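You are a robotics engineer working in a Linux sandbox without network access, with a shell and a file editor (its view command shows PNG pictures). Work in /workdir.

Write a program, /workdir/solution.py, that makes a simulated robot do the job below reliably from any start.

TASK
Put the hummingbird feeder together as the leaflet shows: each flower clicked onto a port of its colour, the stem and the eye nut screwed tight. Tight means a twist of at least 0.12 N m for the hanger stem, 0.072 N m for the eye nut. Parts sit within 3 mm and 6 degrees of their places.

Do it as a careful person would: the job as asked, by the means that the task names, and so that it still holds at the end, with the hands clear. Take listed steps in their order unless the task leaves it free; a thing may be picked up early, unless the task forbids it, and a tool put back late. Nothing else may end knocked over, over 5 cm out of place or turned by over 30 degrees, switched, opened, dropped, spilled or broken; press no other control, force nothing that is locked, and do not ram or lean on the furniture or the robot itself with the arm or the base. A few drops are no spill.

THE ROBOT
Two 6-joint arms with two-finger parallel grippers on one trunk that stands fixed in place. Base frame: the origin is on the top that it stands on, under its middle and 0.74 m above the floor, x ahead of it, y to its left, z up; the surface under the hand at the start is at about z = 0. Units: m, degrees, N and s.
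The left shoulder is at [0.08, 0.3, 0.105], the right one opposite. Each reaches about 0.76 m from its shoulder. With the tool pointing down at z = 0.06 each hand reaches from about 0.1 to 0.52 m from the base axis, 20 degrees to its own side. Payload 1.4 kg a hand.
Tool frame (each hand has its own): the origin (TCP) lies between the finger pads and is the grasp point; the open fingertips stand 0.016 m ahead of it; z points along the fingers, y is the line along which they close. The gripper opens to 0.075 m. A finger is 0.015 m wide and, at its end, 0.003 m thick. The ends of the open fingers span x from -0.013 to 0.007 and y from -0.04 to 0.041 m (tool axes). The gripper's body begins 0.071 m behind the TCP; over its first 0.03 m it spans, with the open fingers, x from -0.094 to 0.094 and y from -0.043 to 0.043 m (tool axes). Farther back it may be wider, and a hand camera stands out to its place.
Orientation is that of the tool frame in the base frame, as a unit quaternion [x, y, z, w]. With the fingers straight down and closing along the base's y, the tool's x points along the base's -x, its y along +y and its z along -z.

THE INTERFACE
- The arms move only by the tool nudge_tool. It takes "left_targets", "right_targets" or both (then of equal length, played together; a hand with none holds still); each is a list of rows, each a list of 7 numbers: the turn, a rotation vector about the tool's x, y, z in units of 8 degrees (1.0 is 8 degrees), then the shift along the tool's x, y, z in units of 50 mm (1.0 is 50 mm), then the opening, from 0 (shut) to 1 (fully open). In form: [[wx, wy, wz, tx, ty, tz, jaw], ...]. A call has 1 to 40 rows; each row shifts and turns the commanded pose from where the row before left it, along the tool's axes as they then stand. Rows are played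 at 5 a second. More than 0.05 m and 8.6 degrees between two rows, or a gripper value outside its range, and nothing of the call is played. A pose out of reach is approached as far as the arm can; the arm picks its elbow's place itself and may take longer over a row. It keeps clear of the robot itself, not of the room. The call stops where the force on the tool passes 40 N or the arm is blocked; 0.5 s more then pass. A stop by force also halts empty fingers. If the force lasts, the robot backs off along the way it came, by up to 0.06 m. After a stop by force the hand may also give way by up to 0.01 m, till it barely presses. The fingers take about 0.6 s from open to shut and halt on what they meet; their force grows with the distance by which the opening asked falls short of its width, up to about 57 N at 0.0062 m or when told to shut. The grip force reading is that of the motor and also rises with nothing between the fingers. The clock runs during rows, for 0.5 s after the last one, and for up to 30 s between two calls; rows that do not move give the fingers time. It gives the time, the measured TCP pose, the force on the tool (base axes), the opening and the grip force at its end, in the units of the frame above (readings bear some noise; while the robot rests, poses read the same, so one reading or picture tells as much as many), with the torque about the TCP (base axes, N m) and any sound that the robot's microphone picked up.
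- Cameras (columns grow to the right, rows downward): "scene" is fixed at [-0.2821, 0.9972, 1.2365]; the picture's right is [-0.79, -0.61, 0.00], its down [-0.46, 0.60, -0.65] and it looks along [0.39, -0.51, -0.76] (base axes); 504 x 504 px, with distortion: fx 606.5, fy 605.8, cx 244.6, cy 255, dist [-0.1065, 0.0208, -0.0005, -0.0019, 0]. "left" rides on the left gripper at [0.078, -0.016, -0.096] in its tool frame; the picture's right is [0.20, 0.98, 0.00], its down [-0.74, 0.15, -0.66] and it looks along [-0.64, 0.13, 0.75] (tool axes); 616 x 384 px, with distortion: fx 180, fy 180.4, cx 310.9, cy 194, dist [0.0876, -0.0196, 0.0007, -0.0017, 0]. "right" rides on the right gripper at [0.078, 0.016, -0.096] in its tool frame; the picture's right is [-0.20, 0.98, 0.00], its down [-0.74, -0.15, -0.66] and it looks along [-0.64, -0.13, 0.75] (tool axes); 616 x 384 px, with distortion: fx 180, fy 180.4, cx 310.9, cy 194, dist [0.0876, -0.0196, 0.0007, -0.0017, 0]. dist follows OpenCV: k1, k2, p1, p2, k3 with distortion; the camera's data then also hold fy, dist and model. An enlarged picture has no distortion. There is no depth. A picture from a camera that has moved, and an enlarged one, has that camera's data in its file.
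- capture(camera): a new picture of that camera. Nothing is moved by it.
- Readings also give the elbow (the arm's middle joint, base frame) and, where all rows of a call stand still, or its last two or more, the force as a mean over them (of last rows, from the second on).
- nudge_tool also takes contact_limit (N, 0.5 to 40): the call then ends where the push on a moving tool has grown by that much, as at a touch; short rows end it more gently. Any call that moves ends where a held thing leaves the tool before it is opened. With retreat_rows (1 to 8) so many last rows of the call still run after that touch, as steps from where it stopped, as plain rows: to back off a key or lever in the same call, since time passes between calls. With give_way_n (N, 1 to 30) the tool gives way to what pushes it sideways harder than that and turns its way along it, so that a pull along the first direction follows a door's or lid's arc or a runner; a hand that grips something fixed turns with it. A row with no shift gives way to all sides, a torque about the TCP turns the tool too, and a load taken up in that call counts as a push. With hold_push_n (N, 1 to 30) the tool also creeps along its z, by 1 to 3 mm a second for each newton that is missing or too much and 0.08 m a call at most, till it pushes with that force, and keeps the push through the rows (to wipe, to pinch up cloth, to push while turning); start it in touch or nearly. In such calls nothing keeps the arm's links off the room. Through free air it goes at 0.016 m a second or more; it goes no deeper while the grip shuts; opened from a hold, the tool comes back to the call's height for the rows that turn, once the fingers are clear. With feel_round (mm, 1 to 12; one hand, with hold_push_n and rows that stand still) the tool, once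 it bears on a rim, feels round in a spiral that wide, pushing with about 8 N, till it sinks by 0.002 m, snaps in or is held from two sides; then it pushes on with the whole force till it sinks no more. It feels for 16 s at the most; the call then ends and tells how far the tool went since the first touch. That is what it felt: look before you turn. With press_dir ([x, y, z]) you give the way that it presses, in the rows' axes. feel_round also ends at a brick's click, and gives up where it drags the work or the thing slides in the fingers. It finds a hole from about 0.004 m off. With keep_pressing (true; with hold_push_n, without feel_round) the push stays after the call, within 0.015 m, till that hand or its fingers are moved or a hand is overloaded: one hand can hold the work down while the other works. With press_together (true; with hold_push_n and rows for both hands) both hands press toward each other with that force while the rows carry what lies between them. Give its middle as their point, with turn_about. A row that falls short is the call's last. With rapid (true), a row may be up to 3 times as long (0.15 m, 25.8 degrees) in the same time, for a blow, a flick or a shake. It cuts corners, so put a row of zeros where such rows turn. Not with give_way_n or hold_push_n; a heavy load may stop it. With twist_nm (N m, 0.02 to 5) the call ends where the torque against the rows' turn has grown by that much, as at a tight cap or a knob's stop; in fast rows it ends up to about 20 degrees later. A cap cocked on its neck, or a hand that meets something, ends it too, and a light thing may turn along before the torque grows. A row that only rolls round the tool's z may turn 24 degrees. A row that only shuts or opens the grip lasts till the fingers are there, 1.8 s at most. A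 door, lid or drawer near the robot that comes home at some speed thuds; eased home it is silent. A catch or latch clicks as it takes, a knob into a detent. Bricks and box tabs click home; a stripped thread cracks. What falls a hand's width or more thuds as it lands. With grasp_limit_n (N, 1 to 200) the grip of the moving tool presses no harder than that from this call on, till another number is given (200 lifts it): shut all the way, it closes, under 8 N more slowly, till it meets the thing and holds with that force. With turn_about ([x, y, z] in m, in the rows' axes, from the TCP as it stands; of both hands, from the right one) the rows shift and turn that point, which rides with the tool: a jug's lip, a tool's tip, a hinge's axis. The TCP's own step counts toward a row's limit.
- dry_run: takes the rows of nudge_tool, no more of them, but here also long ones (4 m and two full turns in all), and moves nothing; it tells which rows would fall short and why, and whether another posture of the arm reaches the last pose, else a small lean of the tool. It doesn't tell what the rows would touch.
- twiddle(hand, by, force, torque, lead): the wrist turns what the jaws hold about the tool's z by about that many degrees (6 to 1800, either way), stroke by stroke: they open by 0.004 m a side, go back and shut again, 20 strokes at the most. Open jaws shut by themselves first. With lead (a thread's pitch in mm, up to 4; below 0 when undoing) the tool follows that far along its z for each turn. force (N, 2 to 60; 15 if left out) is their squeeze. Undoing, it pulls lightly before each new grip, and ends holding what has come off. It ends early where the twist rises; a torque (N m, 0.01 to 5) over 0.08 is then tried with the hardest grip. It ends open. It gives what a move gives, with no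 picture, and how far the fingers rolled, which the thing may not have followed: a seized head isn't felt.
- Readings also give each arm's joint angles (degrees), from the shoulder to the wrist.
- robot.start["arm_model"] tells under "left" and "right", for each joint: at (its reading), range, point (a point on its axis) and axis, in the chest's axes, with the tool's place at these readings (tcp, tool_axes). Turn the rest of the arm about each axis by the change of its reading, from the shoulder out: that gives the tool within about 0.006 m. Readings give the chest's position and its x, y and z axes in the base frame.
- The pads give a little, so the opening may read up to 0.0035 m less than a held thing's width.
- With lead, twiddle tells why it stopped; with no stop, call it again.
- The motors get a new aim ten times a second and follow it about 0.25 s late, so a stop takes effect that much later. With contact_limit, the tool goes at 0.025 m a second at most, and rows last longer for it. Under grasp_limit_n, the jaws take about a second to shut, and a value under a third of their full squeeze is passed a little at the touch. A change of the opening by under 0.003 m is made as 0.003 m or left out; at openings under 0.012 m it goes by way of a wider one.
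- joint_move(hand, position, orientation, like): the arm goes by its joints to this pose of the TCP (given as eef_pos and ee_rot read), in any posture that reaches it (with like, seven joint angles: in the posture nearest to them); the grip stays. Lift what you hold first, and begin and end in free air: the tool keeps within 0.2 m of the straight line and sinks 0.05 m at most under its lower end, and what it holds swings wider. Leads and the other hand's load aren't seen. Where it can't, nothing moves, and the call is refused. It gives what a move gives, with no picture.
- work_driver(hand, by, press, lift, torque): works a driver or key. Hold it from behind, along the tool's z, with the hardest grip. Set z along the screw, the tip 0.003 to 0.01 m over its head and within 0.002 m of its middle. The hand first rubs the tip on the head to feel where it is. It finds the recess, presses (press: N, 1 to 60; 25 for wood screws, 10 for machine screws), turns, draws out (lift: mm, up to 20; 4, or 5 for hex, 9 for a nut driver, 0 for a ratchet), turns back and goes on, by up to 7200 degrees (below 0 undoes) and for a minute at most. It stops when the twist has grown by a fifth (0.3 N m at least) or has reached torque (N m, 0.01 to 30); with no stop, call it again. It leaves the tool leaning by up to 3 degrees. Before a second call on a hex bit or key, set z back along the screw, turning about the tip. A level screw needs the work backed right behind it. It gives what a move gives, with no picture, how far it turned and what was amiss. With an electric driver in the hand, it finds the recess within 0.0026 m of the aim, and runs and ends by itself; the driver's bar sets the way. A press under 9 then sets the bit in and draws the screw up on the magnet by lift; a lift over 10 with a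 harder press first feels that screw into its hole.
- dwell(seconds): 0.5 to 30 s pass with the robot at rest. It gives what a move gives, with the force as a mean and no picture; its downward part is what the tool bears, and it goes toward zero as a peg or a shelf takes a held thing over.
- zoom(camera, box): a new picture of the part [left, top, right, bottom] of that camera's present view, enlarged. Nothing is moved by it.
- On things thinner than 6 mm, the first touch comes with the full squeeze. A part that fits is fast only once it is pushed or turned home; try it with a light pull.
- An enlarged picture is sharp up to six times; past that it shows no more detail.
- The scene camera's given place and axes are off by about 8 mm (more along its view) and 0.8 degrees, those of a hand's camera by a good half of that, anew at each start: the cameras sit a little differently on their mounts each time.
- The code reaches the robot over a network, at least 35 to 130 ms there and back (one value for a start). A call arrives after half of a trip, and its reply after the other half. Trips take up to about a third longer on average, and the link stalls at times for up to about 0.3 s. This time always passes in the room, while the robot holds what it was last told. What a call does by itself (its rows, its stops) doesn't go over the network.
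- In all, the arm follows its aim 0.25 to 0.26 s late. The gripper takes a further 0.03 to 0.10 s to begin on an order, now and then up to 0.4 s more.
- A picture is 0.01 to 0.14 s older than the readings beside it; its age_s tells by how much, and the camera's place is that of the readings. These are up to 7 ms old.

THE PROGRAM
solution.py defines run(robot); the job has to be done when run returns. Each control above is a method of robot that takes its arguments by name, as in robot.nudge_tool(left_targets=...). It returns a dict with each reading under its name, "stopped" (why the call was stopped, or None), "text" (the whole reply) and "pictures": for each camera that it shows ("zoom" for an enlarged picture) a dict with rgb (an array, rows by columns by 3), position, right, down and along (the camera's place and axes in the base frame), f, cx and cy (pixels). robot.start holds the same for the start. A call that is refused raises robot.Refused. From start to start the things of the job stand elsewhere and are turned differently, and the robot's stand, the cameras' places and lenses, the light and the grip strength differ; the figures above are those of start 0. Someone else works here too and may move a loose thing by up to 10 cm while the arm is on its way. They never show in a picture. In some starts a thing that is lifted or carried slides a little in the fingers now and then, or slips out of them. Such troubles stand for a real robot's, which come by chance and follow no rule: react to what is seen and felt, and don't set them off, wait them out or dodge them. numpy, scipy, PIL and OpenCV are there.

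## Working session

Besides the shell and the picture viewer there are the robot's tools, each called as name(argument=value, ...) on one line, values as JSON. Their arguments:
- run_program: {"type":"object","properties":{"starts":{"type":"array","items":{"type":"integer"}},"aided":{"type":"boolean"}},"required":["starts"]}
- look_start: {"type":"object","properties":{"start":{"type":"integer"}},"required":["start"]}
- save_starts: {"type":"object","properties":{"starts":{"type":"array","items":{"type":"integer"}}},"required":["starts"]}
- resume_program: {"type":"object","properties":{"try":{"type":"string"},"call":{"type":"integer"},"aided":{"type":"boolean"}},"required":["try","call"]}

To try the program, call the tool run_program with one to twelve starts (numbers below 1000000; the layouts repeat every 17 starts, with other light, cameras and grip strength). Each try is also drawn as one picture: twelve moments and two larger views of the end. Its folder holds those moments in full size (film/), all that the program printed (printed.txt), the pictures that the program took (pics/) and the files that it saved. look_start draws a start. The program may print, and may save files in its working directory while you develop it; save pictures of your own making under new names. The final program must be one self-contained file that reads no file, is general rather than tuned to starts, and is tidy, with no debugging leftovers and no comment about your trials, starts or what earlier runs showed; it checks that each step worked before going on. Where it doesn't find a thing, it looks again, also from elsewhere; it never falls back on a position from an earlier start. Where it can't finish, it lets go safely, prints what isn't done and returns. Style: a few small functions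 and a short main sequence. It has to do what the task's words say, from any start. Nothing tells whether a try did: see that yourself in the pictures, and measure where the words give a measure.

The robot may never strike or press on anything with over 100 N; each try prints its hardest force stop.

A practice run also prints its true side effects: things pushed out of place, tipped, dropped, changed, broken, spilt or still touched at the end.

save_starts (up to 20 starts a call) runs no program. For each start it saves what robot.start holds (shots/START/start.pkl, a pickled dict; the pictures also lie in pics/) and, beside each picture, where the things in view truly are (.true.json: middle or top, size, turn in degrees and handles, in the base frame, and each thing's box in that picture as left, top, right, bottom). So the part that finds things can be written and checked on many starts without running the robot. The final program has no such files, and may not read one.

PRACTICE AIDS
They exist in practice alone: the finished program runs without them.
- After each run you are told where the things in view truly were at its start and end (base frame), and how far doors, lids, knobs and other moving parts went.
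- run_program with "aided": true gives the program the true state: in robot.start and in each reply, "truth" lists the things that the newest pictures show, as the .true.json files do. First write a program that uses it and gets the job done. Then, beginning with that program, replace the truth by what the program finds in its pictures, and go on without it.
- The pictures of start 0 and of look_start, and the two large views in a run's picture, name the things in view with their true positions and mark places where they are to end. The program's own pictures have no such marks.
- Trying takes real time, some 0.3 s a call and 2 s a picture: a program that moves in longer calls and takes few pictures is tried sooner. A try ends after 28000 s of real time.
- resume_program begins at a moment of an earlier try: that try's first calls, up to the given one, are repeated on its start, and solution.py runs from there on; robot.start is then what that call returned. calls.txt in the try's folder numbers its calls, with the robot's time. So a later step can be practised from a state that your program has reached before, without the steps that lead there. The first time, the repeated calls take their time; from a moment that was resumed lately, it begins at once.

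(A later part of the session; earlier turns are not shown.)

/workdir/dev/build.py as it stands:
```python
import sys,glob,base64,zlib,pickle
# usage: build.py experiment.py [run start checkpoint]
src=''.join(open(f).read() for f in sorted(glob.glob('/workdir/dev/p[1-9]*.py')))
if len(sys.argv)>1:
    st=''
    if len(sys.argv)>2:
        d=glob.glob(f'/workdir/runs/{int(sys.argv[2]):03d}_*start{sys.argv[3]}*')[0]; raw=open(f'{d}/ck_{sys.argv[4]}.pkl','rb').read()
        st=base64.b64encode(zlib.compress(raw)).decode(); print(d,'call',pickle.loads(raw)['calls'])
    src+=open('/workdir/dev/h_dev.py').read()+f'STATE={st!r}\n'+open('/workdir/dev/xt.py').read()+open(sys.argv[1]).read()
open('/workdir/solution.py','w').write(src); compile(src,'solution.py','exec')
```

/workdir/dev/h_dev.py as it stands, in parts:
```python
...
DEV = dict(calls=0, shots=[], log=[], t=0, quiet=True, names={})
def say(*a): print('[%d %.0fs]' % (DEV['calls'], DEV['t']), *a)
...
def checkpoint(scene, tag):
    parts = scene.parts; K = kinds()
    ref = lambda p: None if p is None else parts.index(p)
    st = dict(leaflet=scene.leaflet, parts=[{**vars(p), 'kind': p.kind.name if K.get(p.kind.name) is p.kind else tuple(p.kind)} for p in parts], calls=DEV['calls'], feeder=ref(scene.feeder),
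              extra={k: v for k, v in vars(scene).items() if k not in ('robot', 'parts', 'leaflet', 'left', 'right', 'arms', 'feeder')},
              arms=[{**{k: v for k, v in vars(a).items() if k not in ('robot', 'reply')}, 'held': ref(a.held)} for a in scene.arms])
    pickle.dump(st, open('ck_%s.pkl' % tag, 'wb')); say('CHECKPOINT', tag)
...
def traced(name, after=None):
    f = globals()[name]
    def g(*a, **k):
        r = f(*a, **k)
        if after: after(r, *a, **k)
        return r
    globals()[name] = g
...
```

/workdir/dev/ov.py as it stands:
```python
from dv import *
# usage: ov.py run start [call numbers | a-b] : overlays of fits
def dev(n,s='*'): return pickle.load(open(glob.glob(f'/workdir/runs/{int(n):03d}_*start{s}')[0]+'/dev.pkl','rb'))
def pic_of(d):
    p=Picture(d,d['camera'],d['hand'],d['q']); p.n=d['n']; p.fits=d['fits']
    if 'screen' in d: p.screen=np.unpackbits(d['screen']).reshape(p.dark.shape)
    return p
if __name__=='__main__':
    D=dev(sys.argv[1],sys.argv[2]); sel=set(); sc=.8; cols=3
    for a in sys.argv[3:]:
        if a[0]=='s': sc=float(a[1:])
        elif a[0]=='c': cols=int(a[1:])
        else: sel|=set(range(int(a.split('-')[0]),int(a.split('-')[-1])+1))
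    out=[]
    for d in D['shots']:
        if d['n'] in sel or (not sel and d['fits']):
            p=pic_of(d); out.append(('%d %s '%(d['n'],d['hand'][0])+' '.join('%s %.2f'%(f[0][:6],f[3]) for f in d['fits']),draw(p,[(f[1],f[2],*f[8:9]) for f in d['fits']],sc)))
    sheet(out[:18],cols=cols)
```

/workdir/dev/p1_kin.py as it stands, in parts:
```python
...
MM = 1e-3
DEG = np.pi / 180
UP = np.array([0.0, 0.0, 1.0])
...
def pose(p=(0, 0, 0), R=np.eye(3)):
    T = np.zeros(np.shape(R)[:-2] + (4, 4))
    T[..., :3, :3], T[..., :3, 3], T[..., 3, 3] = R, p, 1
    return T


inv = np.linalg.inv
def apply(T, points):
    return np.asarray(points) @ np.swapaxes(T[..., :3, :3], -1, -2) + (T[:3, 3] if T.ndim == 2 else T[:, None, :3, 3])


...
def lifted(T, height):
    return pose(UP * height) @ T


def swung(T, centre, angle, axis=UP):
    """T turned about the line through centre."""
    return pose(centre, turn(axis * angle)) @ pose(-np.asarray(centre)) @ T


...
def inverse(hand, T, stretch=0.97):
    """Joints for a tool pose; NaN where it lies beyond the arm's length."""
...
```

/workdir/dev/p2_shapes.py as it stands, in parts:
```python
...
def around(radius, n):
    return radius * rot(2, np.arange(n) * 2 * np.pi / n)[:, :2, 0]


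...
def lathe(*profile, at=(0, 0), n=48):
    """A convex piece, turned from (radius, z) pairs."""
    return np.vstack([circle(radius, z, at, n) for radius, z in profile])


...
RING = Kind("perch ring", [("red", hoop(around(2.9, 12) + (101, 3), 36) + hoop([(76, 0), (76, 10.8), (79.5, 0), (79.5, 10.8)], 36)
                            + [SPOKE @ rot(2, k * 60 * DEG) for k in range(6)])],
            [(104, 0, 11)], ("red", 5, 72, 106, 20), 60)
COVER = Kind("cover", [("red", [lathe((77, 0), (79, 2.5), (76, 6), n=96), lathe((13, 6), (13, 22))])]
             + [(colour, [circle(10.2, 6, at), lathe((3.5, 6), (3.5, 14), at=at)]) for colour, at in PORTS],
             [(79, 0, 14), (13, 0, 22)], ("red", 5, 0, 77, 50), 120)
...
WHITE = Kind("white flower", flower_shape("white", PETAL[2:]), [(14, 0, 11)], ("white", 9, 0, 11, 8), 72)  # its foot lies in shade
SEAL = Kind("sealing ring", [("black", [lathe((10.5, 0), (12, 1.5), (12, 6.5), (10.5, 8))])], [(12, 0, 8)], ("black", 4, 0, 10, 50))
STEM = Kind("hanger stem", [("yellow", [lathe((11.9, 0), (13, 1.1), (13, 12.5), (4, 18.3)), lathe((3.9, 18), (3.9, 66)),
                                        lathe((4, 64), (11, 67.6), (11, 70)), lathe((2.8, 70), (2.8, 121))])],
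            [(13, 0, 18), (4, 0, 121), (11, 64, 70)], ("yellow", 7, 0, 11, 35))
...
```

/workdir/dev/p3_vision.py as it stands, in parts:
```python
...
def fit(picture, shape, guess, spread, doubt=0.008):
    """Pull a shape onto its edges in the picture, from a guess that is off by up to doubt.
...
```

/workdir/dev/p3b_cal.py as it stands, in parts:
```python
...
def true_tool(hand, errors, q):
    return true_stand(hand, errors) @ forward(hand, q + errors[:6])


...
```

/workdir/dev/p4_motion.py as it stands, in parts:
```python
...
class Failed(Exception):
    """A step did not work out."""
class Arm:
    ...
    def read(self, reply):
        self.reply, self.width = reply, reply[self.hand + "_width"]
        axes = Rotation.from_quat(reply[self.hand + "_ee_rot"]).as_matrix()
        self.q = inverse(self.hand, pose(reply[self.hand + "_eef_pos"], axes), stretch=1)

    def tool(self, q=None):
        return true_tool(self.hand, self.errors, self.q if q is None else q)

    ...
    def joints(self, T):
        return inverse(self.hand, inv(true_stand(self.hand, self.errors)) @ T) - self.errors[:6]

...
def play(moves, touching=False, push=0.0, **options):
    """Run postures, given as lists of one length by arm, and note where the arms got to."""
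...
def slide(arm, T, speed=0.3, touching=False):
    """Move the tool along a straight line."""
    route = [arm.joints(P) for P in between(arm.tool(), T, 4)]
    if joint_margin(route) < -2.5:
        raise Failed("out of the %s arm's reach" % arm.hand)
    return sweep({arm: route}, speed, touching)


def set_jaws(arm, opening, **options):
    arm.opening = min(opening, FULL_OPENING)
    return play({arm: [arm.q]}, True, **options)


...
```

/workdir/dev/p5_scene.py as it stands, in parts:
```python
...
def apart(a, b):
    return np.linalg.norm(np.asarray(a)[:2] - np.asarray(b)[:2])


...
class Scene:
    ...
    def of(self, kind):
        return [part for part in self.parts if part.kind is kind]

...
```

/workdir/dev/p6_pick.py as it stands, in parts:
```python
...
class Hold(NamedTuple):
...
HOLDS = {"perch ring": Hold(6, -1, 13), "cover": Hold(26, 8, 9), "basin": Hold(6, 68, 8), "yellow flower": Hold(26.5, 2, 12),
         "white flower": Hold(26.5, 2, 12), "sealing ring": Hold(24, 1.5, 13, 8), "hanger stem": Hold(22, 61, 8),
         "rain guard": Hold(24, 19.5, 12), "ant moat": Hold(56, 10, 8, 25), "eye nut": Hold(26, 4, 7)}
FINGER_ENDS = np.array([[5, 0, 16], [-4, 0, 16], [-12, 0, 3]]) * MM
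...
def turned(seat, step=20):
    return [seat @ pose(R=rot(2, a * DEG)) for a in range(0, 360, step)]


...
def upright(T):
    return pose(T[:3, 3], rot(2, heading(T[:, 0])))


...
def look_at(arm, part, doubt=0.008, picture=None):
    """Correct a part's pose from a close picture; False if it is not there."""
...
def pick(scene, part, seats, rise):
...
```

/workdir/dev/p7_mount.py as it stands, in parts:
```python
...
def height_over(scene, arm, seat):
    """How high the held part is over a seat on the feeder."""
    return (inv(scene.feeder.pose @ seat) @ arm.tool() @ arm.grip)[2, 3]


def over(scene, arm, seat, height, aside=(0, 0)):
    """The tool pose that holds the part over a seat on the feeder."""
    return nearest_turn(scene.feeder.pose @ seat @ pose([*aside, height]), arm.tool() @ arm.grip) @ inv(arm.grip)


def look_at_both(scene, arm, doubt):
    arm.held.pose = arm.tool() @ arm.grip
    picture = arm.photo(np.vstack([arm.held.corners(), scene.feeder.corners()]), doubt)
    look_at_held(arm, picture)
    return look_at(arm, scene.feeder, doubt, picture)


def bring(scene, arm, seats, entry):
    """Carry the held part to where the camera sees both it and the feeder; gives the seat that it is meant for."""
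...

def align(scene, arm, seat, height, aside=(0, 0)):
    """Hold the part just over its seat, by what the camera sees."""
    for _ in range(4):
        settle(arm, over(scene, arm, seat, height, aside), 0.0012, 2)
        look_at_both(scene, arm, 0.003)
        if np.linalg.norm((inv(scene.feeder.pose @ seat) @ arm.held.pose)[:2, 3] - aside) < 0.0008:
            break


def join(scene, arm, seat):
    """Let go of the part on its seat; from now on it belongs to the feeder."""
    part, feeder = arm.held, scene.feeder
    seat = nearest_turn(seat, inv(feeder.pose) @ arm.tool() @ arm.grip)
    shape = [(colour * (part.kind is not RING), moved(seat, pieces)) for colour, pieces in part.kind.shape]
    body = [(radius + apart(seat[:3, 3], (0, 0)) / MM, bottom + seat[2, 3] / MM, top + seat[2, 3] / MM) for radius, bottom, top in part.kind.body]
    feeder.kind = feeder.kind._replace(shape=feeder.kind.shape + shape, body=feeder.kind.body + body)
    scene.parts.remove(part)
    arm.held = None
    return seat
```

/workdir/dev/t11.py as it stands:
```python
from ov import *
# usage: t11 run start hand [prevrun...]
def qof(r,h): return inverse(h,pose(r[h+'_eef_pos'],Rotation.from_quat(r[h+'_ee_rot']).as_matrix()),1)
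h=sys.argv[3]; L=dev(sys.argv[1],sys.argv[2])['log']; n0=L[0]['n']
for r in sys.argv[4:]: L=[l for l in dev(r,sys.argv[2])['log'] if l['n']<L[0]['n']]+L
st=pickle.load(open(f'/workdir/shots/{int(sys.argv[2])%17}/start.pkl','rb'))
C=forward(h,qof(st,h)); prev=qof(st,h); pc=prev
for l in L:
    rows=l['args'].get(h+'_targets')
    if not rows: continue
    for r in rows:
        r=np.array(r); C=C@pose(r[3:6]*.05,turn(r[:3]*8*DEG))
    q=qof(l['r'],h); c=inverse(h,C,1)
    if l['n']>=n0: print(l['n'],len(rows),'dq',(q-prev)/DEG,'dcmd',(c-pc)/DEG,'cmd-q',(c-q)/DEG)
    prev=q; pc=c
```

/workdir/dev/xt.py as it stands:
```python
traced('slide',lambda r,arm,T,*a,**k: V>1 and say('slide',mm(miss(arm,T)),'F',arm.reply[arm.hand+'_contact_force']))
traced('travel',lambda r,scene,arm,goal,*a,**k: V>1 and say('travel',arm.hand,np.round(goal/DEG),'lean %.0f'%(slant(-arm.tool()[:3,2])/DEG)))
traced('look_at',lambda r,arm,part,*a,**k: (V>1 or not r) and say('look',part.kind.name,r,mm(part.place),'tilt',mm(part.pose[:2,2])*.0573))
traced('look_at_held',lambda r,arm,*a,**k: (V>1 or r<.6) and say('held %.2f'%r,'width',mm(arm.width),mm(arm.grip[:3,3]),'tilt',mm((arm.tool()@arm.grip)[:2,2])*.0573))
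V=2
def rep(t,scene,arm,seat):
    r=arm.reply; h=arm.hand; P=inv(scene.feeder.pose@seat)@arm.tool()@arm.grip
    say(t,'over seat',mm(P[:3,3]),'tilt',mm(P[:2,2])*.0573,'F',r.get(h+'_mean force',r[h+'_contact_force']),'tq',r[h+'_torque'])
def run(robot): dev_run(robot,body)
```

resume_program(try="013_start12", call=77)

```text
start 12: the program ran to its end; ended at 181 s after 49 calls; force stops 0; side effects: hfeed stem is still touched; picture: runs/015_start12/film.png
truly, at the start (base frame, m): nectar basin middle [0.255, -0.001, 0.042], turned -175.0 degrees; perch ring middle [0.317, 0.245, 0.006], turned 171.0 degrees; feeder cover middle [0.259, -0.203, 0.011], turned -173.0 degrees; sealing ring middle [0.272, 0.476, 0.004], turned -14.0 degrees; rain guard middle [0.462, -0.134, 0.014], turned -155.0 degrees; ant moat middle [0.266, -0.405, 0.013], turned -117.0 degrees; yellow feeding flower middle [0.166, -0.403, 0.006], turned 158.0 degrees; white feeding flower middle [0.176, -0.351, 0.006], turned 109.0 degrees; yellow feeding flower middle [0.463, -0.277, 0.006], turned 107.0 degrees; white feeding flower middle [0.536, -0.425, 0.006], turned 153.0 degrees; yellow feeding flower middle [0.571, -0.339, 0.006], turned -66.0 degrees; white feeding flower middle [0.388, -0.333, 0.006], turned -42.0 degrees; hanger stem middle [0.254, 0.432, 0.061], turned -83.0 degrees; eye nut middle [0.172, 0.537, 0.013], turned -134.0 degrees; leaflet middle [0.599, 0.249, 0.133], turned -90.0 degrees
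truly, at the end (base frame, m): nectar basin middle [0.256, -0.001, 0.043], turned -175.0 degrees; perch ring middle [0.255, 0.0, 0.036], turned 170.0 degrees; feeder cover middle [0.256, -0.002, 0.054], turned -170.0 degrees; sealing ring middle [0.279, -0.011, 0.059], turned -4.0 degrees; rain guard middle [0.462, -0.134, 0.014], turned -155.0 degrees; ant moat middle [0.266, -0.405, 0.013], turned -117.0 degrees; yellow feeding flower middle [0.166, -0.403, 0.006], turned 158.0 degrees; white feeding flower middle [0.176, -0.351, 0.006], turned 109.0 degrees; yellow feeding flower middle [0.463, -0.277, 0.006], turned 107.0 degrees; white feeding flower middle [0.536, -0.425, 0.006], turned 153.0 degrees; yellow feeding flower middle [0.571, -0.339, 0.006], turned -66.0 degrees; white feeding flower middle [0.388, -0.333, 0.006], turned -42.0 degrees; hanger stem middle [0.256, -0.001, 0.137], turned 172.0 degrees; eye nut middle [0.172, 0.537, 0.013], turned -134.0 degrees; leaflet middle [0.599, 0.249, 0.133], turned -90.0 degrees
.9] tilt [ 0.5 -0.2] F [3.1, -5.3, 3.2] tq [0.05, 0.04, -0.05]
[101 153s] slide [ 1.1 -2.  12.8] F [1.5, -1.5, 9.8]
[101 153s] -0.002 over seat [-1.8  1.5 10.9] tilt [ 1.3 -0.5] F [1.5, -1.5, 9.8] tq [0.01, 0.07, -0.04]
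[102 153s] held 1.00 width 21.6 [-6.   1.1 17.2] tilt [-1.1  0.9]
[102 153s] look basin True [252.1   1.7   1. ] tilt [ 0.1 -0.2]
[102 153s] seen over seat [-3.6  5.4 12.4] tilt [ 1.4 -0.6] F [1.5, -1.5, 9.8] tq [0.01, 0.07, -0.04]
[104 156s] slide [-0.3 -1.4  0.6] F [-2.5, 5.2, -2.4]
[105 156s] look basin True [252.3   2.8   1.9] tilt [ 0.1 -0.2]
[105 156s] CHECKPOINT seal_done
[106 160s] travel left [ 34. -12.  27. -29.   0.   1.] lean 16
[107 160s] look hanger stem True [249.3 434.5  -0.6] tilt [-0.4 -0.4]
[108 162s] slide [ 0.7 -1.2  0.9] F [-0.3, 0.6, 1.8]
[109 162s] look hanger stem True [249.4 434.2  -0.2] tilt [-0.3 -0.6]
[110 164s] slide [ 1.2 -0.4 -0.1] F [-0.3, 1.1, 1.7]
[111 164s] slide [ 0.8 -0.1 -0.3] F [1.1, 1.3, 0.7]
[113 167s] slide [-2.7 -1.1 -2.8] F [1.0, 0.6, -3.2]
[114 167s] held 0.95 width 20.7 [20.8  0.7 74.1] tilt [ 0.  -0.7]
[114 167s] CHECKPOINT stem_held
[115 172s] travel left [-56.  18. -19. -13.  -4. -11.] lean 14
[116 172s] held 0.85 width 20.7 [21.3  0.6 73.8] tilt [ 0.3 -1.5]
[116 172s] look basin True [252.2   0.9   1.3] tilt [0.  0.1]
[117 173s] slide [-3.5  5.2 -4. ] F [1.7, -4.2, 3.1]
[118 174s] slide [ 1.1 -1.4 -0.5] F [-0.3, 0.1, -2.4]
[119 174s] held 0.81 width 20.7 [21.1  0.6 73.6] tilt [-0.2  0.6]
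[119 174s] look basin True [254.3   1.    1.9] tilt [-0.   0.4]
[120 176s] slide [ 0.4 -1.4  0. ] F [-1.1, -0.2, -3.9]
[121 177s] slide [ 0.1  0.3 -0.4] F [-3.0, 3.6, -3.8]
[122 177s] held 0.92 width 20.7 [21.1  0.7 73.8] tilt [0.1 0.2]
[122 177s] look basin True [253.8   1.8   1.6] tilt [0.1 0.2]
[122 177s] CHECKPOINT stem_over
[123 178s] slide [ 0.2  0.3 -1.6] F [2.1, -4.2, 1.2]
[123 178s] 0.011 over seat [-0.3  0.1  9.4] tilt [-0.  0.] F [2.1, -4.2, 1.2] tq [0.08, 0.02, 0.08]
[124 180s] slide [ 0.2 -0.1 -0.9] F [3.2, -4.7, 1.4]
[124 180s] 0.008 over seat [-0.   0.1  7.1] tilt [0.  0.1] F [3.2, -4.7, 1.4] tq [0.1, 0.02, 0.04]
[125 181s] slide [ 0.1  0.9 -0.4] F [1.5, -3.8, 1.0]
[125 181s] 0.005 over seat [-0.9 -0.3  4.6] tilt [0.  0.1] F [1.5, -3.8, 1.0] tq [-0.04, -0.11, 0.06]
[126 181s] held 0.89 width 20.7 [20.2  0.9 74.4] tilt [-0.1  0.6]
[126 181s] look basin True [253.8   1.4   2. ] tilt [0.5 0. ]
[126 181s] seen over seat [-0.6 -0.2  3.8] tilt [-0.3 -0.7] F [1.5, -3.8, 1.0] tq [-0.04, -0.11, 0.06]
```

```bash
cd /workdir/dev; head -42 ../runs/015*/printed.txt; python3 ov.py 15 12 s0.7 c4
```

```text
[78 116s] slide [ 0.5 -0.1  2.1] F [-0.5, 0.9, -1.7]
[79 118s] travel right [-45. -10.   8. -10.   0.   0.] lean 9
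[80 122s] travel left [ 47.   9.  21. -29.   0.  56.] lean 1
[81 122s] look sealing ring True [264.7 475.7   4.2] tilt [ 0.7 -1.8]
[82 124s] slide [2.6 3.  0.2] F [-0.5, 0.1, 2.5]
[83 124s] look sealing ring True [265.9 475.7   4.2] tilt [ 0.9 -2. ]
[84 126s] slide [-1.8 -0.5  2.3] F [-1.3, 1.9, 8.0]
[85 128s] slide [-1.4 -2.4 -1.1] F [-3.3, -2.8, 0.1]
[86 129s] slide [1.4 1.1 0.2] F [-2.4, -2.3, 0.4]
[87 130s] slide [-0.4 -2.   0.2] F [2.0, 4.0, -0.3]
[89 133s] slide [ 0.6  2.  -0.1] F [0.6, -0.7, -2.4]
[90 133s] held 0.99 width 21.9 [-1.6  0.4 17.4] tilt [-0.  -0.7]
[90 133s] CHECKPOINT seal_held
[91 142s] travel left [-61.  28. -18.  -9.  -0. -42.] lean 2
[92 142s] held 1.00 width 21.9 [-1.5  0.3 17.3] tilt [ 0.2 -0.8]
[92 142s] look basin True [254.3   4.1   1.9] tilt [-0.  -0.4]
[93 144s] slide [ 0.1  1.6 -3.3] F [-0.8, 0.0, 1.7]
[94 145s] slide [-0.8  0.3 -1.6] F [-1.7, 4.9, -1.0]
[95 145s] held 1.00 width 21.9 [-1.5  0.3 17.3] tilt [ 0.1 -0.6]
[95 145s] look basin True [252.6   2.8   1.9] tilt [-0.1 -0.3]
[96 146s] slide [0.7 0.2 1.6] F [0.1, -0.3, -3.6]
[97 147s] slide [ 0.  -1.   0.4] F [3.5, -6.1, 2.5]
[98 147s] held 1.00 width 21.9 [-1.5  0.3 17.3] tilt [-0.1  0.1]
[98 147s] look basin True [253.1   1.8   2.4] tilt [-0.1 -0.1]
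[98 147s] CHECKPOINT seal_over
[99 149s] slide [ 1.9 -1.2  0.6] F [-0.5, 0.1, 2.1]
[99 149s] 0.019 over seat [-2.2  0.5 19.6] tilt [0.5 0. ] F [-0.5, 0.1, 2.1] tq [0.01, 0.08, -0.08]
[100 150s] slide [ 1.2 -1.5  4.9] F [3.1, -5.3, 3.2]
[100 150s] 0.014 over seat [-1.7  1.1 18.9] tilt [ 0.5 -0.2] F [3.1, -5.3, 3.2] tq [0.05, 0.04, -0.05]
[101 153s] slide [ 1.1 -2.  12.8] F [1.5, -1.5, 9.8]
[101 153s] -0.002 over seat [-1.8  1.5 10.9] tilt [ 1.3 -0.5] F [1.5, -1.5, 9.8] tq [0.01, 0.07, -0.04]
[102 153s] held 1.00 width 21.6 [-6.   1.1 17.2] tilt [-1.1  0.9]
[102 153s] look basin True [252.1   1.7   1. ] tilt [ 0.1 -0.2]
[102 153s] seen over seat [-3.6  5.4 12.4] tilt [ 1.4 -0.6] F [1.5, -1.5, 9.8] tq [0.01, 0.07, -0.04]
[104 156s] slide [-0.3 -1.4  0.6] F [-2.5, 5.2, -2.4]
[105 156s] look basin True [252.3   2.8   1.9] tilt [ 0.1 -0.2]
[105 156s] CHECKPOINT seal_done
[106 160s] travel left [ 34. -12.  27. -29.   0.   1.] lean 16
[107 160s] look hanger stem True [249.3 434.5  -0.6] tilt [-0.4 -0.4]
[108 162s] slide [ 0.7 -1.2  0.9] F [-0.3, 0.6, 1.8]
[109 162s] look hanger stem True [249.4 434.2  -0.2] tilt [-0.3 -0.6]
[110 164s] slide [ 1.2 -0.4 -0.1] F [-0.3, 1.1, 1.7]
```

View /tmp/a.png

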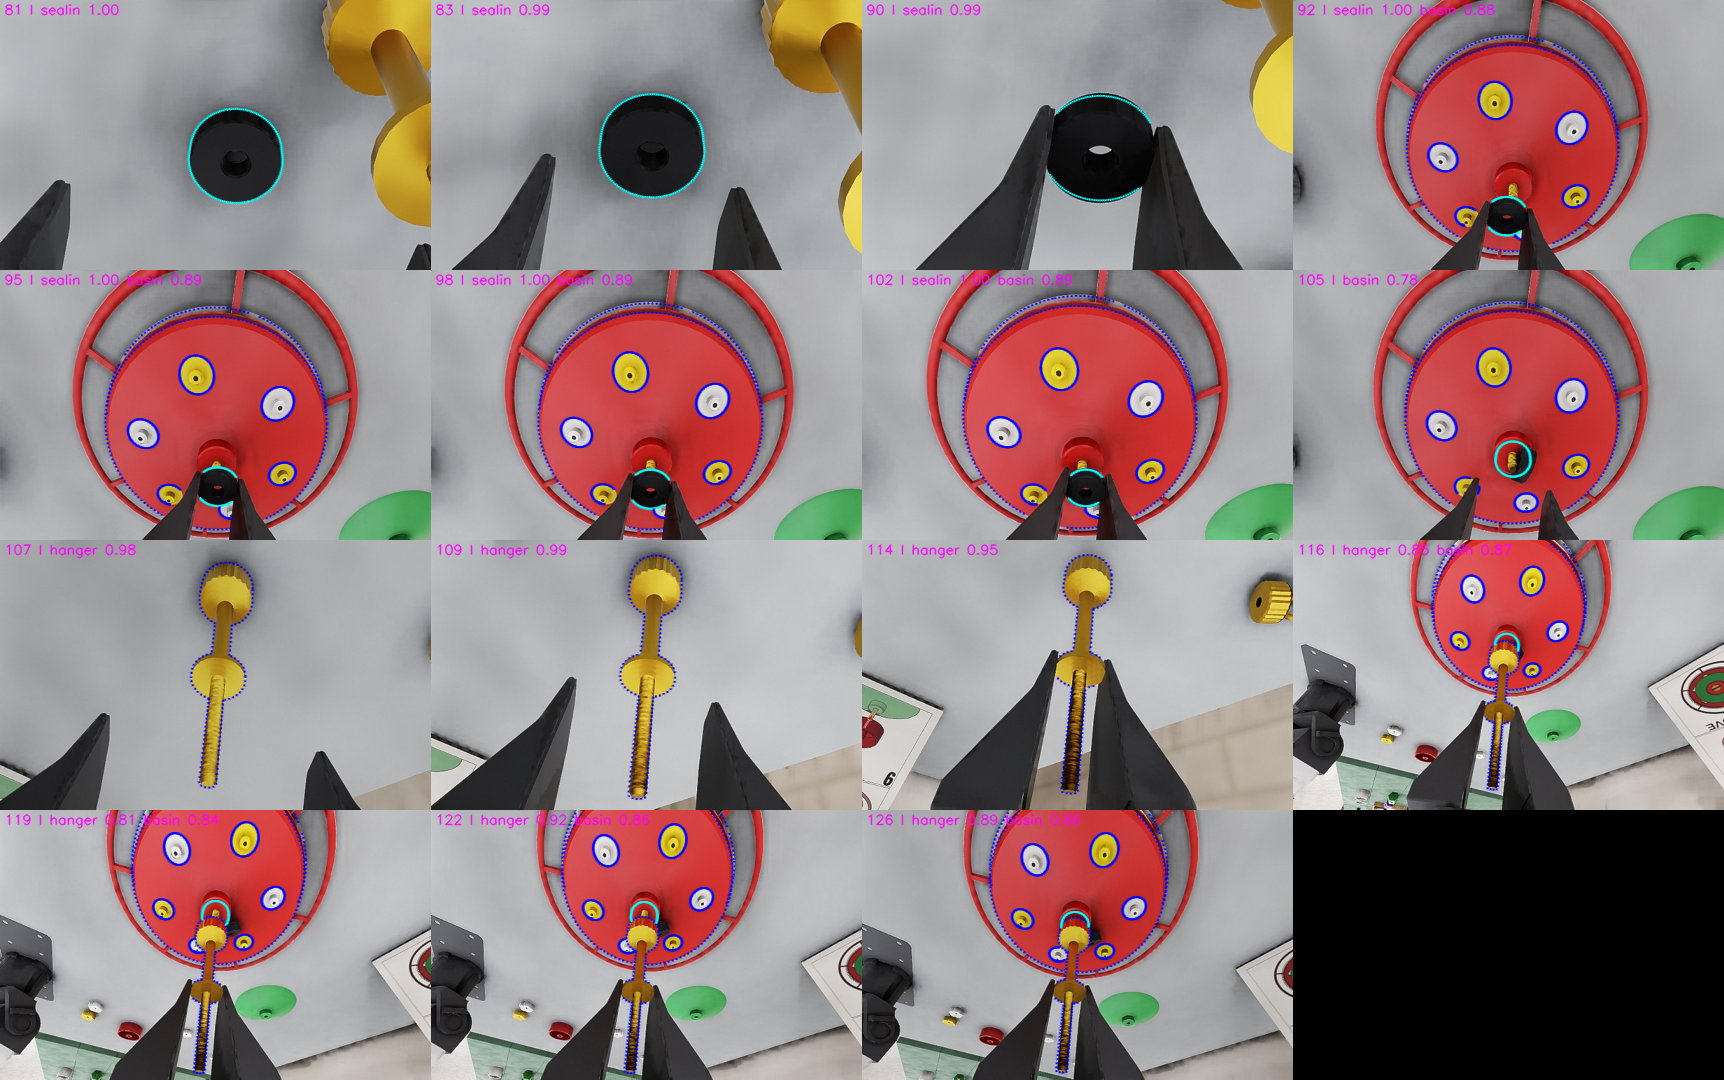

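```bash
cd /workdir/dev; cat > g11.py <<'E'
from ov import *
D=dev(15,12); S={d['n']:pic_of(d) for d in D['shots']}
l=[l for l in D['log'] if l['n']==84][0]; q=inverse('left',pose(l['r']['left_eef_pos'],Rotation.from_quat(l['r']['left_ee_rot']).as_matrix()),1)
print('table by touch',apply(true_tool('left',D['errors']['left'],q),FINGER_ENDS)[:,2].min()*1e3)
for c in (1.5,.8,.4,0):
  for n in (81,83):
    G=upright(S[n].fits[0][2]); T,_,s=fit(S[n],[('black',[lathe((12-c,0),(12,c),(12,8-c),(12-c,8))])],G,(.01,.01,.01,.03,.03,.1),.002); print(c,n,T[:3,3]*1e3,T[:2,2]/DEG,s)
E
python3 g11.py
```

```text
table by touch 0.9200534715200458
1.5 81 [264.56 476.06   3.78] [ 1.96 -5.04] 1.0
1.5 83 [265.64 476.22   3.46] [ 2.77 -4.27] 1.0
0.8 81 [264.3  476.72   1.93] [ 0.6  -1.69] 1.0
0.8 83 [265.34 476.87   1.83] [ 0.71 -1.43] 1.0
0.4 81 [264.13 477.12   0.79] [-0.21  0.67] 1.0
0.4 83 [265.16 477.21   0.88] [-0.43  0.74] 1.0
0 81 [263.93 477.63  -0.53] [-1.07  2.9 ] 1.0
0 83 [264.93 477.66  -0.24] [-1.51  2.82] 1.0
```

```bash
cd /workdir/dev; python3 - <<'E'
s=open('p2_shapes.py').read()
s=s.replace("lathe((10.5, 0), (12, 1.5), (12, 6.5), (10.5, 8))","lathe((11.55, 0), (12, 0.45), (12, 7.55), (11.55, 8))")
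open('p2_shapes.py','w').write(s)
s=open('p7_mount.py').read()
a=s.index('def align('); b=s.index('def join(')
s=s[:a]+'''def lower(scene, arm, seat, height, aside=(0, 0), touching=False):
    """Shift the held part to a height over its seat; gives by how much it then lies off to the side."""
    goal = apply(scene.feeder.pose @ seat, [*aside, height])
    slide(arm, pose(goal - (arm.tool() @ arm.grip)[:3, 3]) @ arm.tool(), 0.15, touching)
    return apart((arm.tool() @ arm.grip)[:3, 3], goal)


def align(scene, arm, seat, entry, aside):
    """Come down to just over the pin in short steps, so that no joint has to turn back."""
    for _ in range(3):
        slide(arm, over(scene, arm, seat, entry + 0.012, aside))
        look_at_both(scene, arm, 0.004)
        slide(arm, over(scene, arm, seat, entry + 0.008, aside))
        look_at_both(scene, arm, 0.002)
        lower(scene, arm, seat, entry + 0.005, aside)
        if lower(scene, arm, seat, entry + 0.002, aside) < 0.001:
            break


def enter(scene, arm, seat, entry):
    """Find the pin with the held part's hole, by light taps round the place where it is seen."""
    for aside in np.vstack([(0, 0), (0, 0), around(1.6, 5), around(3, 7)]) * MM:
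        align(scene, arm, seat, entry, aside)
        lower(scene, arm, seat, entry - 0.007, aside, touching=True)
        if height_over(scene, arm, seat) < entry - 0.0035:
            return
    raise Failed("the %s does not go on" % arm.held.kind.name)


def twist(arm, centre, angle, sink, push, speed=10 * DEG, **options):
    """Turn the tool clockwise about the vertical through centre while it sinks and pushes."""
    shares = np.r_[np.linspace(0, 1, 2 + int(abs(angle) / speed)), 1]
    postures = [arm.joints(lifted(swung(arm.tool(), centre, -angle * share), -sink * share)) for share in shares]
    return play({arm: postures}, True, push, rapid=True, **options)


'''+s[b:]
open('p7_mount.py','w').write(s)
s=open('p6_pick.py').read()
s=s.replace("Hold(24, 1.5, 13, 8)","Hold(24, 1, 13, 10)")
open('p6_pick.py','w').write(s)
E
cat >> xt.py <<'E'
traced('lower',lambda r,scene,arm,seat,h,*a,**k: V>0 and rep('lower %.1f'%(h*1e3),scene,arm,seat))
E
cat > x6.py <<'E'
V=1
def body(scene):
    DEV['quiet']=False
    f=scene.feeder; ring,cover=scene.of(RING)[0],scene.of(COVER)[0]
    f.pose=lifted(cover.pose,-.042); a=scene.left
    for p,h in((ring,.0303),(cover,.042)):
        a.held=p; a.grip=inv(a.tool())@p.pose; join(scene,a,pose(UP*h))
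    slide(a,lifted(a.tool(),.03))
    seal=scene.of(SEAL)[0]; seats=turned(pose(UP*.064),30)
    arm=pick(scene,seal,[f.pose@s for s in seats],.035); checkpoint(scene,'seal_held')
    seat=bring(scene,arm,seats,.020); checkpoint(scene,'seal_over'); enter(scene,arm,seat,.020)
    lower(scene,arm,seat,-.002,touching=True)
    look_at_both(scene,arm,.003); rep('seen',scene,arm,seat)
    set_jaws(arm,.038); join(scene,arm,seat); slide(arm,lifted(arm.tool(),.045)); look_at(arm,f); checkpoint(scene,'seal_done')
    stem=scene.of(STEM)[0]; seats=turned(pose(UP*.072),30)
    arm=pick(scene,stem,[f.pose@s for s in seats],.03); checkpoint(scene,'stem_held')
    seat=bring(scene,arm,seats,.012); scene.seat=seat; checkpoint(scene,'stem_over'); enter(scene,arm,seat,.012)
    for h in (.002,-.001,-.004): lower(scene,arm,seat,h,touching=True)
    look_at_both(scene,arm,.003); rep('seen',scene,arm,seat); say(arm.q/DEG); checkpoint(scene,'stem_in')
E
python3 build.py x6.py 13 12 cover_done
```

```text
/workdir/runs/013_start12 call 77
```

resume_program(try="013_start12", call=77)

```text
start 12: the program ran to its end; ended at 204 s after 73 calls; force stops 0; side effects: hfeed stem is still touched; picture: runs/016_start12/film.png
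truly, at the start (base frame, m): nectar basin middle [0.255, -0.001, 0.042], turned -175.0 degrees; perch ring middle [0.317, 0.245, 0.006], turned 171.0 degrees; feeder cover middle [0.259, -0.203, 0.011], turned -173.0 degrees; sealing ring middle [0.272, 0.476, 0.004], turned -14.0 degrees; rain guard middle [0.462, -0.134, 0.014], turned -155.0 degrees; ant moat middle [0.266, -0.405, 0.013], turned -117.0 degrees; yellow feeding flower middle [0.166, -0.403, 0.006], turned 158.0 degrees; white feeding flower middle [0.176, -0.351, 0.006], turned 109.0 degrees; yellow feeding flower middle [0.463, -0.277, 0.006], turned 107.0 degrees; white feeding flower middle [0.536, -0.425, 0.006], turned 153.0 degrees; yellow feeding flower middle [0.571, -0.339, 0.006], turned -66.0 degrees; white feeding flower middle [0.388, -0.333, 0.006], turned -42.0 degrees; hanger stem middle [0.254, 0.432, 0.061], turned -83.0 degrees; eye nut middle [0.172, 0.537, 0.013], turned -134.0 degrees; leaflet middle [0.599, 0.249, 0.133], turned -90.0 degrees
truly, at the end (base frame, m): nectar basin middle [0.255, -0.001, 0.042], turned -175.0 degrees; perch ring middle [0.255, 0.0, 0.036], turned 170.0 degrees; feeder cover middle [0.256, -0.001, 0.053], turned -170.0 degrees; sealing ring middle [0.256, 0.0, 0.068], turned 152.0 degrees; rain guard middle [0.462, -0.134, 0.014], turned -155.0 degrees; ant moat middle [0.266, -0.405, 0.013], turned -117.0 degrees; yellow feeding flower middle [0.166, -0.403, 0.006], turned 158.0 degrees; white feeding flower middle [0.176, -0.351, 0.006], turned 109.0 degrees; yellow feeding flower middle [0.463, -0.277, 0.006], turned 107.0 degrees; white feeding flower middle [0.536, -0.425, 0.006], turned 153.0 degrees; yellow feeding flower middle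 [0.571, -0.339, 0.006], turned -66.0 degrees; white feeding flower middle [0.388, -0.333, 0.006], turned -42.0 degrees; hanger stem middle [0.256, -0.001, 0.136], turned 175.0 degrees; eye nut middle [0.172, 0.537, 0.013], turned -134.0 degrees; leaflet middle [0.599, 0.249, 0.133], turned -90.0 degrees
[90 134s] CHECKPOINT seal_held
[92 142s] CHECKPOINT seal_over
[97 146s] lower 25.0 over seat [ 2.4 -1.2 22.7] tilt [-0.7  1. ] F [-2.9, 4.6, -1.9] tq [-0.06, 0.03, -0.01]
[98 148s] lower 22.0 over seat [-0.5 -1.1 21.9] tilt [-0.8  0.9] F [-3.2, 4.5, -2.4] tq [-0.05, 0.05, 0.06]
[103 152s] lower 25.0 over seat [-0.5  0.6 24.8] tilt [-0.1 -0.2] F [3.6, -4.3, 1.9] tq [0.05, 0.0, -0.06]
[104 153s] lower 22.0 over seat [ 0.9 -0.8 20.3] tilt [-0.3 -0.1] F [3.6, -5.1, 1.8] tq [0.05, -0.03, -0.03]
[109 157s] lower 25.0 over seat [ 0.5 -0.3 27.6] tilt [-0.   0.5] F [-2.7, 4.3, -1.2] tq [-0.02, 0.0, 0.04]
[110 158s] lower 22.0 over seat [-1.4  0.3 22.2] tilt [0.1 0.4] F [-1.0, 1.2, 1.3] tq [0.01, 0.08, 0.03]
[111 160s] lower 13.0 over seat [ 0.6  0.1 16.6] tilt [0.2 0.4] F [2.2, -4.6, 1.5] tq [0.05, 0.04, -0.05]
[116 164s] lower 25.0 over seat [ 1.   0.5 22.5] tilt [-0.3 -0.2] F [1.9, -3.3, 2.0] tq [0.06, 0.0, -0.05]
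[117 166s] lower 22.0 over seat [ 0.2 -0.5 21.1] tilt [-0.3 -0.2] F [1.2, -4.4, 0.7] tq [0.02, 0.03, 0.05]
[118 167s] lower 13.0 over seat [-0.1 -0.7 11.8] tilt [-0.3 -0.2] F [-1.4, -0.2, 1.1] tq [0.06, 0.03, 0.03]
[119 169s] lower -2.0 over seat [ 1.1  0.3 -0.9] tilt [-0.6  0.1] F [2.1, -3.9, 8.3] tq [-0.03, 0.15, -0.04]
[120 169s] seen over seat [ 0.4 -1.2 -0.4] tilt [-0.7  0. ] F [2.1, -3.9, 8.3] tq [-0.03, 0.15, -0.04]
[123 173s] CHECKPOINT seal_done
[131 183s] CHECKPOINT stem_held
[133 187s] CHECKPOINT stem_over
[138 191s] lower 17.0 over seat [ 0.6  2.4 20.8] tilt [-0.1 -0.4] F [-2.2, 3.7, -4.5] tq [0.04, -0.04, -0.01]
[139 193s] lower 14.0 over seat [ 1.7 -0.6 14.7] tilt [-0.4 -0.2] F [3.8, -5.1, 2.2] tq [0.09, 0.0, -0.07]
[144 197s] lower 17.0 over seat [-0.9  0.6 15.6] tilt [0.2 0.2] F [3.2, -5.4, 1.6] tq [0.05, 0.06, 0.0]
[145 198s] lower 14.0 over seat [ 0.3  0.1 12.6] tilt [0.2 0.2] F [2.8, -4.5, 2.3] tq [0.03, 0.08, -0.03]
[146 200s] lower 5.0 over seat [ 0.4 -1.1  5.6] tilt [0.2 0.1] F [2.6, -3.2, 1.6] tq [-0.03, -0.11, -0.06]
[147 201s] lower 2.0 over seat [-0.8 -0.4  5. ] tilt [0. 0.] F [1.4, -3.0, 2.9] tq [-0.02, -0.12, 0.01]
[148 202s] lower -1.0 over seat [-1.2 -0.4  4.7] tilt [-0.  -0.2] F [0.6, -3.0, 5.4] tq [0.11, -0.12, 0.05]
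[149 204s] lower -4.0 over seat [ 0.5 -1.8  4.2] tilt [-0.1 -0.5] F [1.7, -2.8, 7.8] tq [0.18, 0.03, -0.09]
[150 204s] seen over seat [-0.1  0.3  3.9] tilt [-0.8 -1. ] F [1.7, -2.8, 7.8] tq [0.18, 0.03, -0.09]
[150 204s] [-56.7  15.2 -10.  -19.8  -2.4 -10.9]
[150 204s] CHECKPOINT stem_in
```

```bash
cd /workdir/dev; python3 t11.py 16 12 left 13 11 9 | sed -n 9,34p
```

```text
89 5 dq [ 0.   -2.65 -4.28  6.47  0.03  0.16] dcmd [-0.02 -4.37 -5.96  7.32 -0.01  0.01] cmd-q [-0.21 -1.09 -1.07  0.91 -0.46  0.25]
91 38 dq [-107.98   18.44  -40.24   21.92   -0.17  -94.75] dcmd [-107.54   20.88  -38.73   21.56    1.06  -94.44] cmd-q [0.23 1.35 0.44 0.54 0.77 0.56]
93 3 dq [ 0.39  0.26  0.78 -0.88  0.22 -0.55] dcmd [ 0.41  0.    0.88 -2.15  0.3  -1.57] cmd-q [ 0.25  1.1   0.54 -0.72  0.85 -0.46]
95 3 dq [ 0.03 -0.4   1.15 -1.14  0.42 -0.03] dcmd [-0.01 -2.78  1.07 -1.11  0.19 -0.  ] cmd-q [ 0.21 -1.28  0.45 -0.69  0.62 -0.44]
97 3 dq [-0.36  0.4  -0.06  0.26  0.12  0.2 ] dcmd [-0.82  3.05 -1.81  1.52 -0.    1.25] cmd-q [-0.26  1.37 -1.3   0.57  0.51  0.61]
98 3 dq [ 0.34  0.68 -0.83  0.24 -0.13 -0.18] dcmd [ 0.61  0.65 -0.81  0.16 -0.01 -1.32] cmd-q [ 0.01  1.34 -1.29  0.49  0.63 -0.53]
99 4 dq [-0.04 -1.49 -0.79  0.51 -0.15  0.03] dcmd [-0.02 -3.82 -0.66  0.7  -1.12  0.  ] cmd-q [ 0.04 -0.98 -1.16  0.68 -0.35 -0.57]
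101 3 dq [-0.3   0.55  0.88 -0.85  0.01  0.3 ] dcmd [-0.59  2.61  2.65 -2.12  0.    1.3 ] cmd-q [-0.25  1.08  0.61 -0.59 -0.35  0.44]
103 3 dq [-0.12 -0.1   0.76 -0.69 -0.11 -0.04] dcmd [-0.33 -2.52  0.98 -0.91  0.    0.33] cmd-q [-0.46 -1.34  0.83 -0.81 -0.24  0.81]
104 3 dq [ 0.04 -0.24  1.41 -0.94 -0.04  0.13] dcmd [ 0.   -0.13  0.95 -0.74 -0.   -0.  ] cmd-q [-0.5  -1.23  0.37 -0.61 -0.2   0.68]
105 4 dq [-0.32  0.41 -3.06  2.71  0.33  0.33] dcmd [ 0.    2.69 -4.27  3.92  1.24  0.01] cmd-q [-0.17  1.06 -0.85  0.59  0.71  0.36]
107 3 dq [ 0.36 -0.23  1.88 -1.51  0.1  -0.2 ] dcmd [ 0.56 -2.61  2.82 -2.44  0.26 -1.  ] cmd-q [ 0.03 -1.32  0.09 -0.33  0.88 -0.44]
109 3 dq [-0.02  0.12 -0.89  0.72  0.36 -0.14] dcmd [ 0.33  2.92 -2.38  1.8  -0.01 -0.17] cmd-q [ 0.38  1.49 -1.4   0.75  0.51 -0.48]
110 4 dq [ 0.11  0.3   0.78 -1.2   0.02  0.05] dcmd [ 0.01  0.09  2.61 -2.3  -0.   -0.01] cmd-q [ 0.28  1.28  0.43 -0.35  0.49 -0.53]
111 5 dq [-0.19 -0.51  2.01 -1.61  0.02  0.28] dcmd [-0.67 -2.72  2.52 -2.22  0.    1.34] cmd-q [-0.21 -0.94  0.94 -0.96  0.47  0.53]
112 4 dq [ 0.33 -0.07 -3.8   3.82 -0.22 -0.26] dcmd [ 0.86  0.04 -5.98  5.61 -1.17 -1.33] cmd-q [ 0.31 -0.83 -1.25  0.83 -0.48 -0.54]
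114 3 dq [ 0.04  0.05  0.35 -0.56 -0.2   0.05] dcmd [ 0.   -0.    2.76 -2.58 -0.11 -0.  ] cmd-q [ 0.28 -0.89  1.16 -1.19 -0.38 -0.59]
116 4 dq [-0.22  0.03  2.01 -1.83 -0.16  0.13] dcmd [-0.69  0.01  1.58 -1.51 -0.    1.34] cmd-q [-0.19 -0.91  0.73 -0.87 -0.22  0.62]
117 3 dq [ 0.19 -0.03  0.36 -0.33  0.   -0.1 ] dcmd [ 0.72 -0.   -0.    0.   -0.   -1.36] cmd-q [ 0.34 -0.88  0.37 -0.53 -0.23 -0.64]
118 4 dq [ 0.04  0.02  2.09 -2.11  0.   -0.13] dcmd [ 0.01  2.51  1.99 -2.1   0.   -0.  ] cmd-q [ 0.31  1.62  0.27 -0.53 -0.23 -0.52]
119 5 dq [-0.21  0.56  2.11 -2.22 -0.09  0.14] dcmd [-0.71  0.1   3.18 -3.33  0.    1.21] cmd-q [-0.19  1.16  1.33 -1.64 -0.14  0.55]
121 1 dq [ 0.05 -0.03 -0.05  0.1   0.11 -0.05] dcmd [0. 0. 0. 0. 0. 0.] cmd-q [-0.24  1.19  1.38 -1.74 -0.25  0.6 ]
122 6 dq [ -0.13   0.49 -10.33  10.09   0.06   0.37] dcmd [ -0.02   0.53 -12.98  12.72  -0.     0.02] cmd-q [-0.12  1.23 -1.27  0.89 -0.32  0.25]
124 16 dq [ 94.44 -40.74  47.23 -22.74  -0.54  40.85] dcmd [ 95.3  -41.29  49.21 -24.6   -0.73  40.83] cmd-q [ 0.74  0.68  0.7  -0.97 -0.51  0.23]
126 5 dq [ 1.16  0.61  5.38 -6.11 -0.42 -1.81] dcmd [ 0.57  0.31  5.36 -5.93 -0.24 -2.58] cmd-q [ 0.14  0.37  0.68 -0.79 -0.33 -0.54]
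128 4 dq [-0.4   0.09  3.22 -3.41  0.49  0.81] dcmd [-0.51  0.46  3.19 -3.45  1.19  1.62] cmd-q [ 0.03  0.75  0.66 -0.83  0.37  0.28]
```

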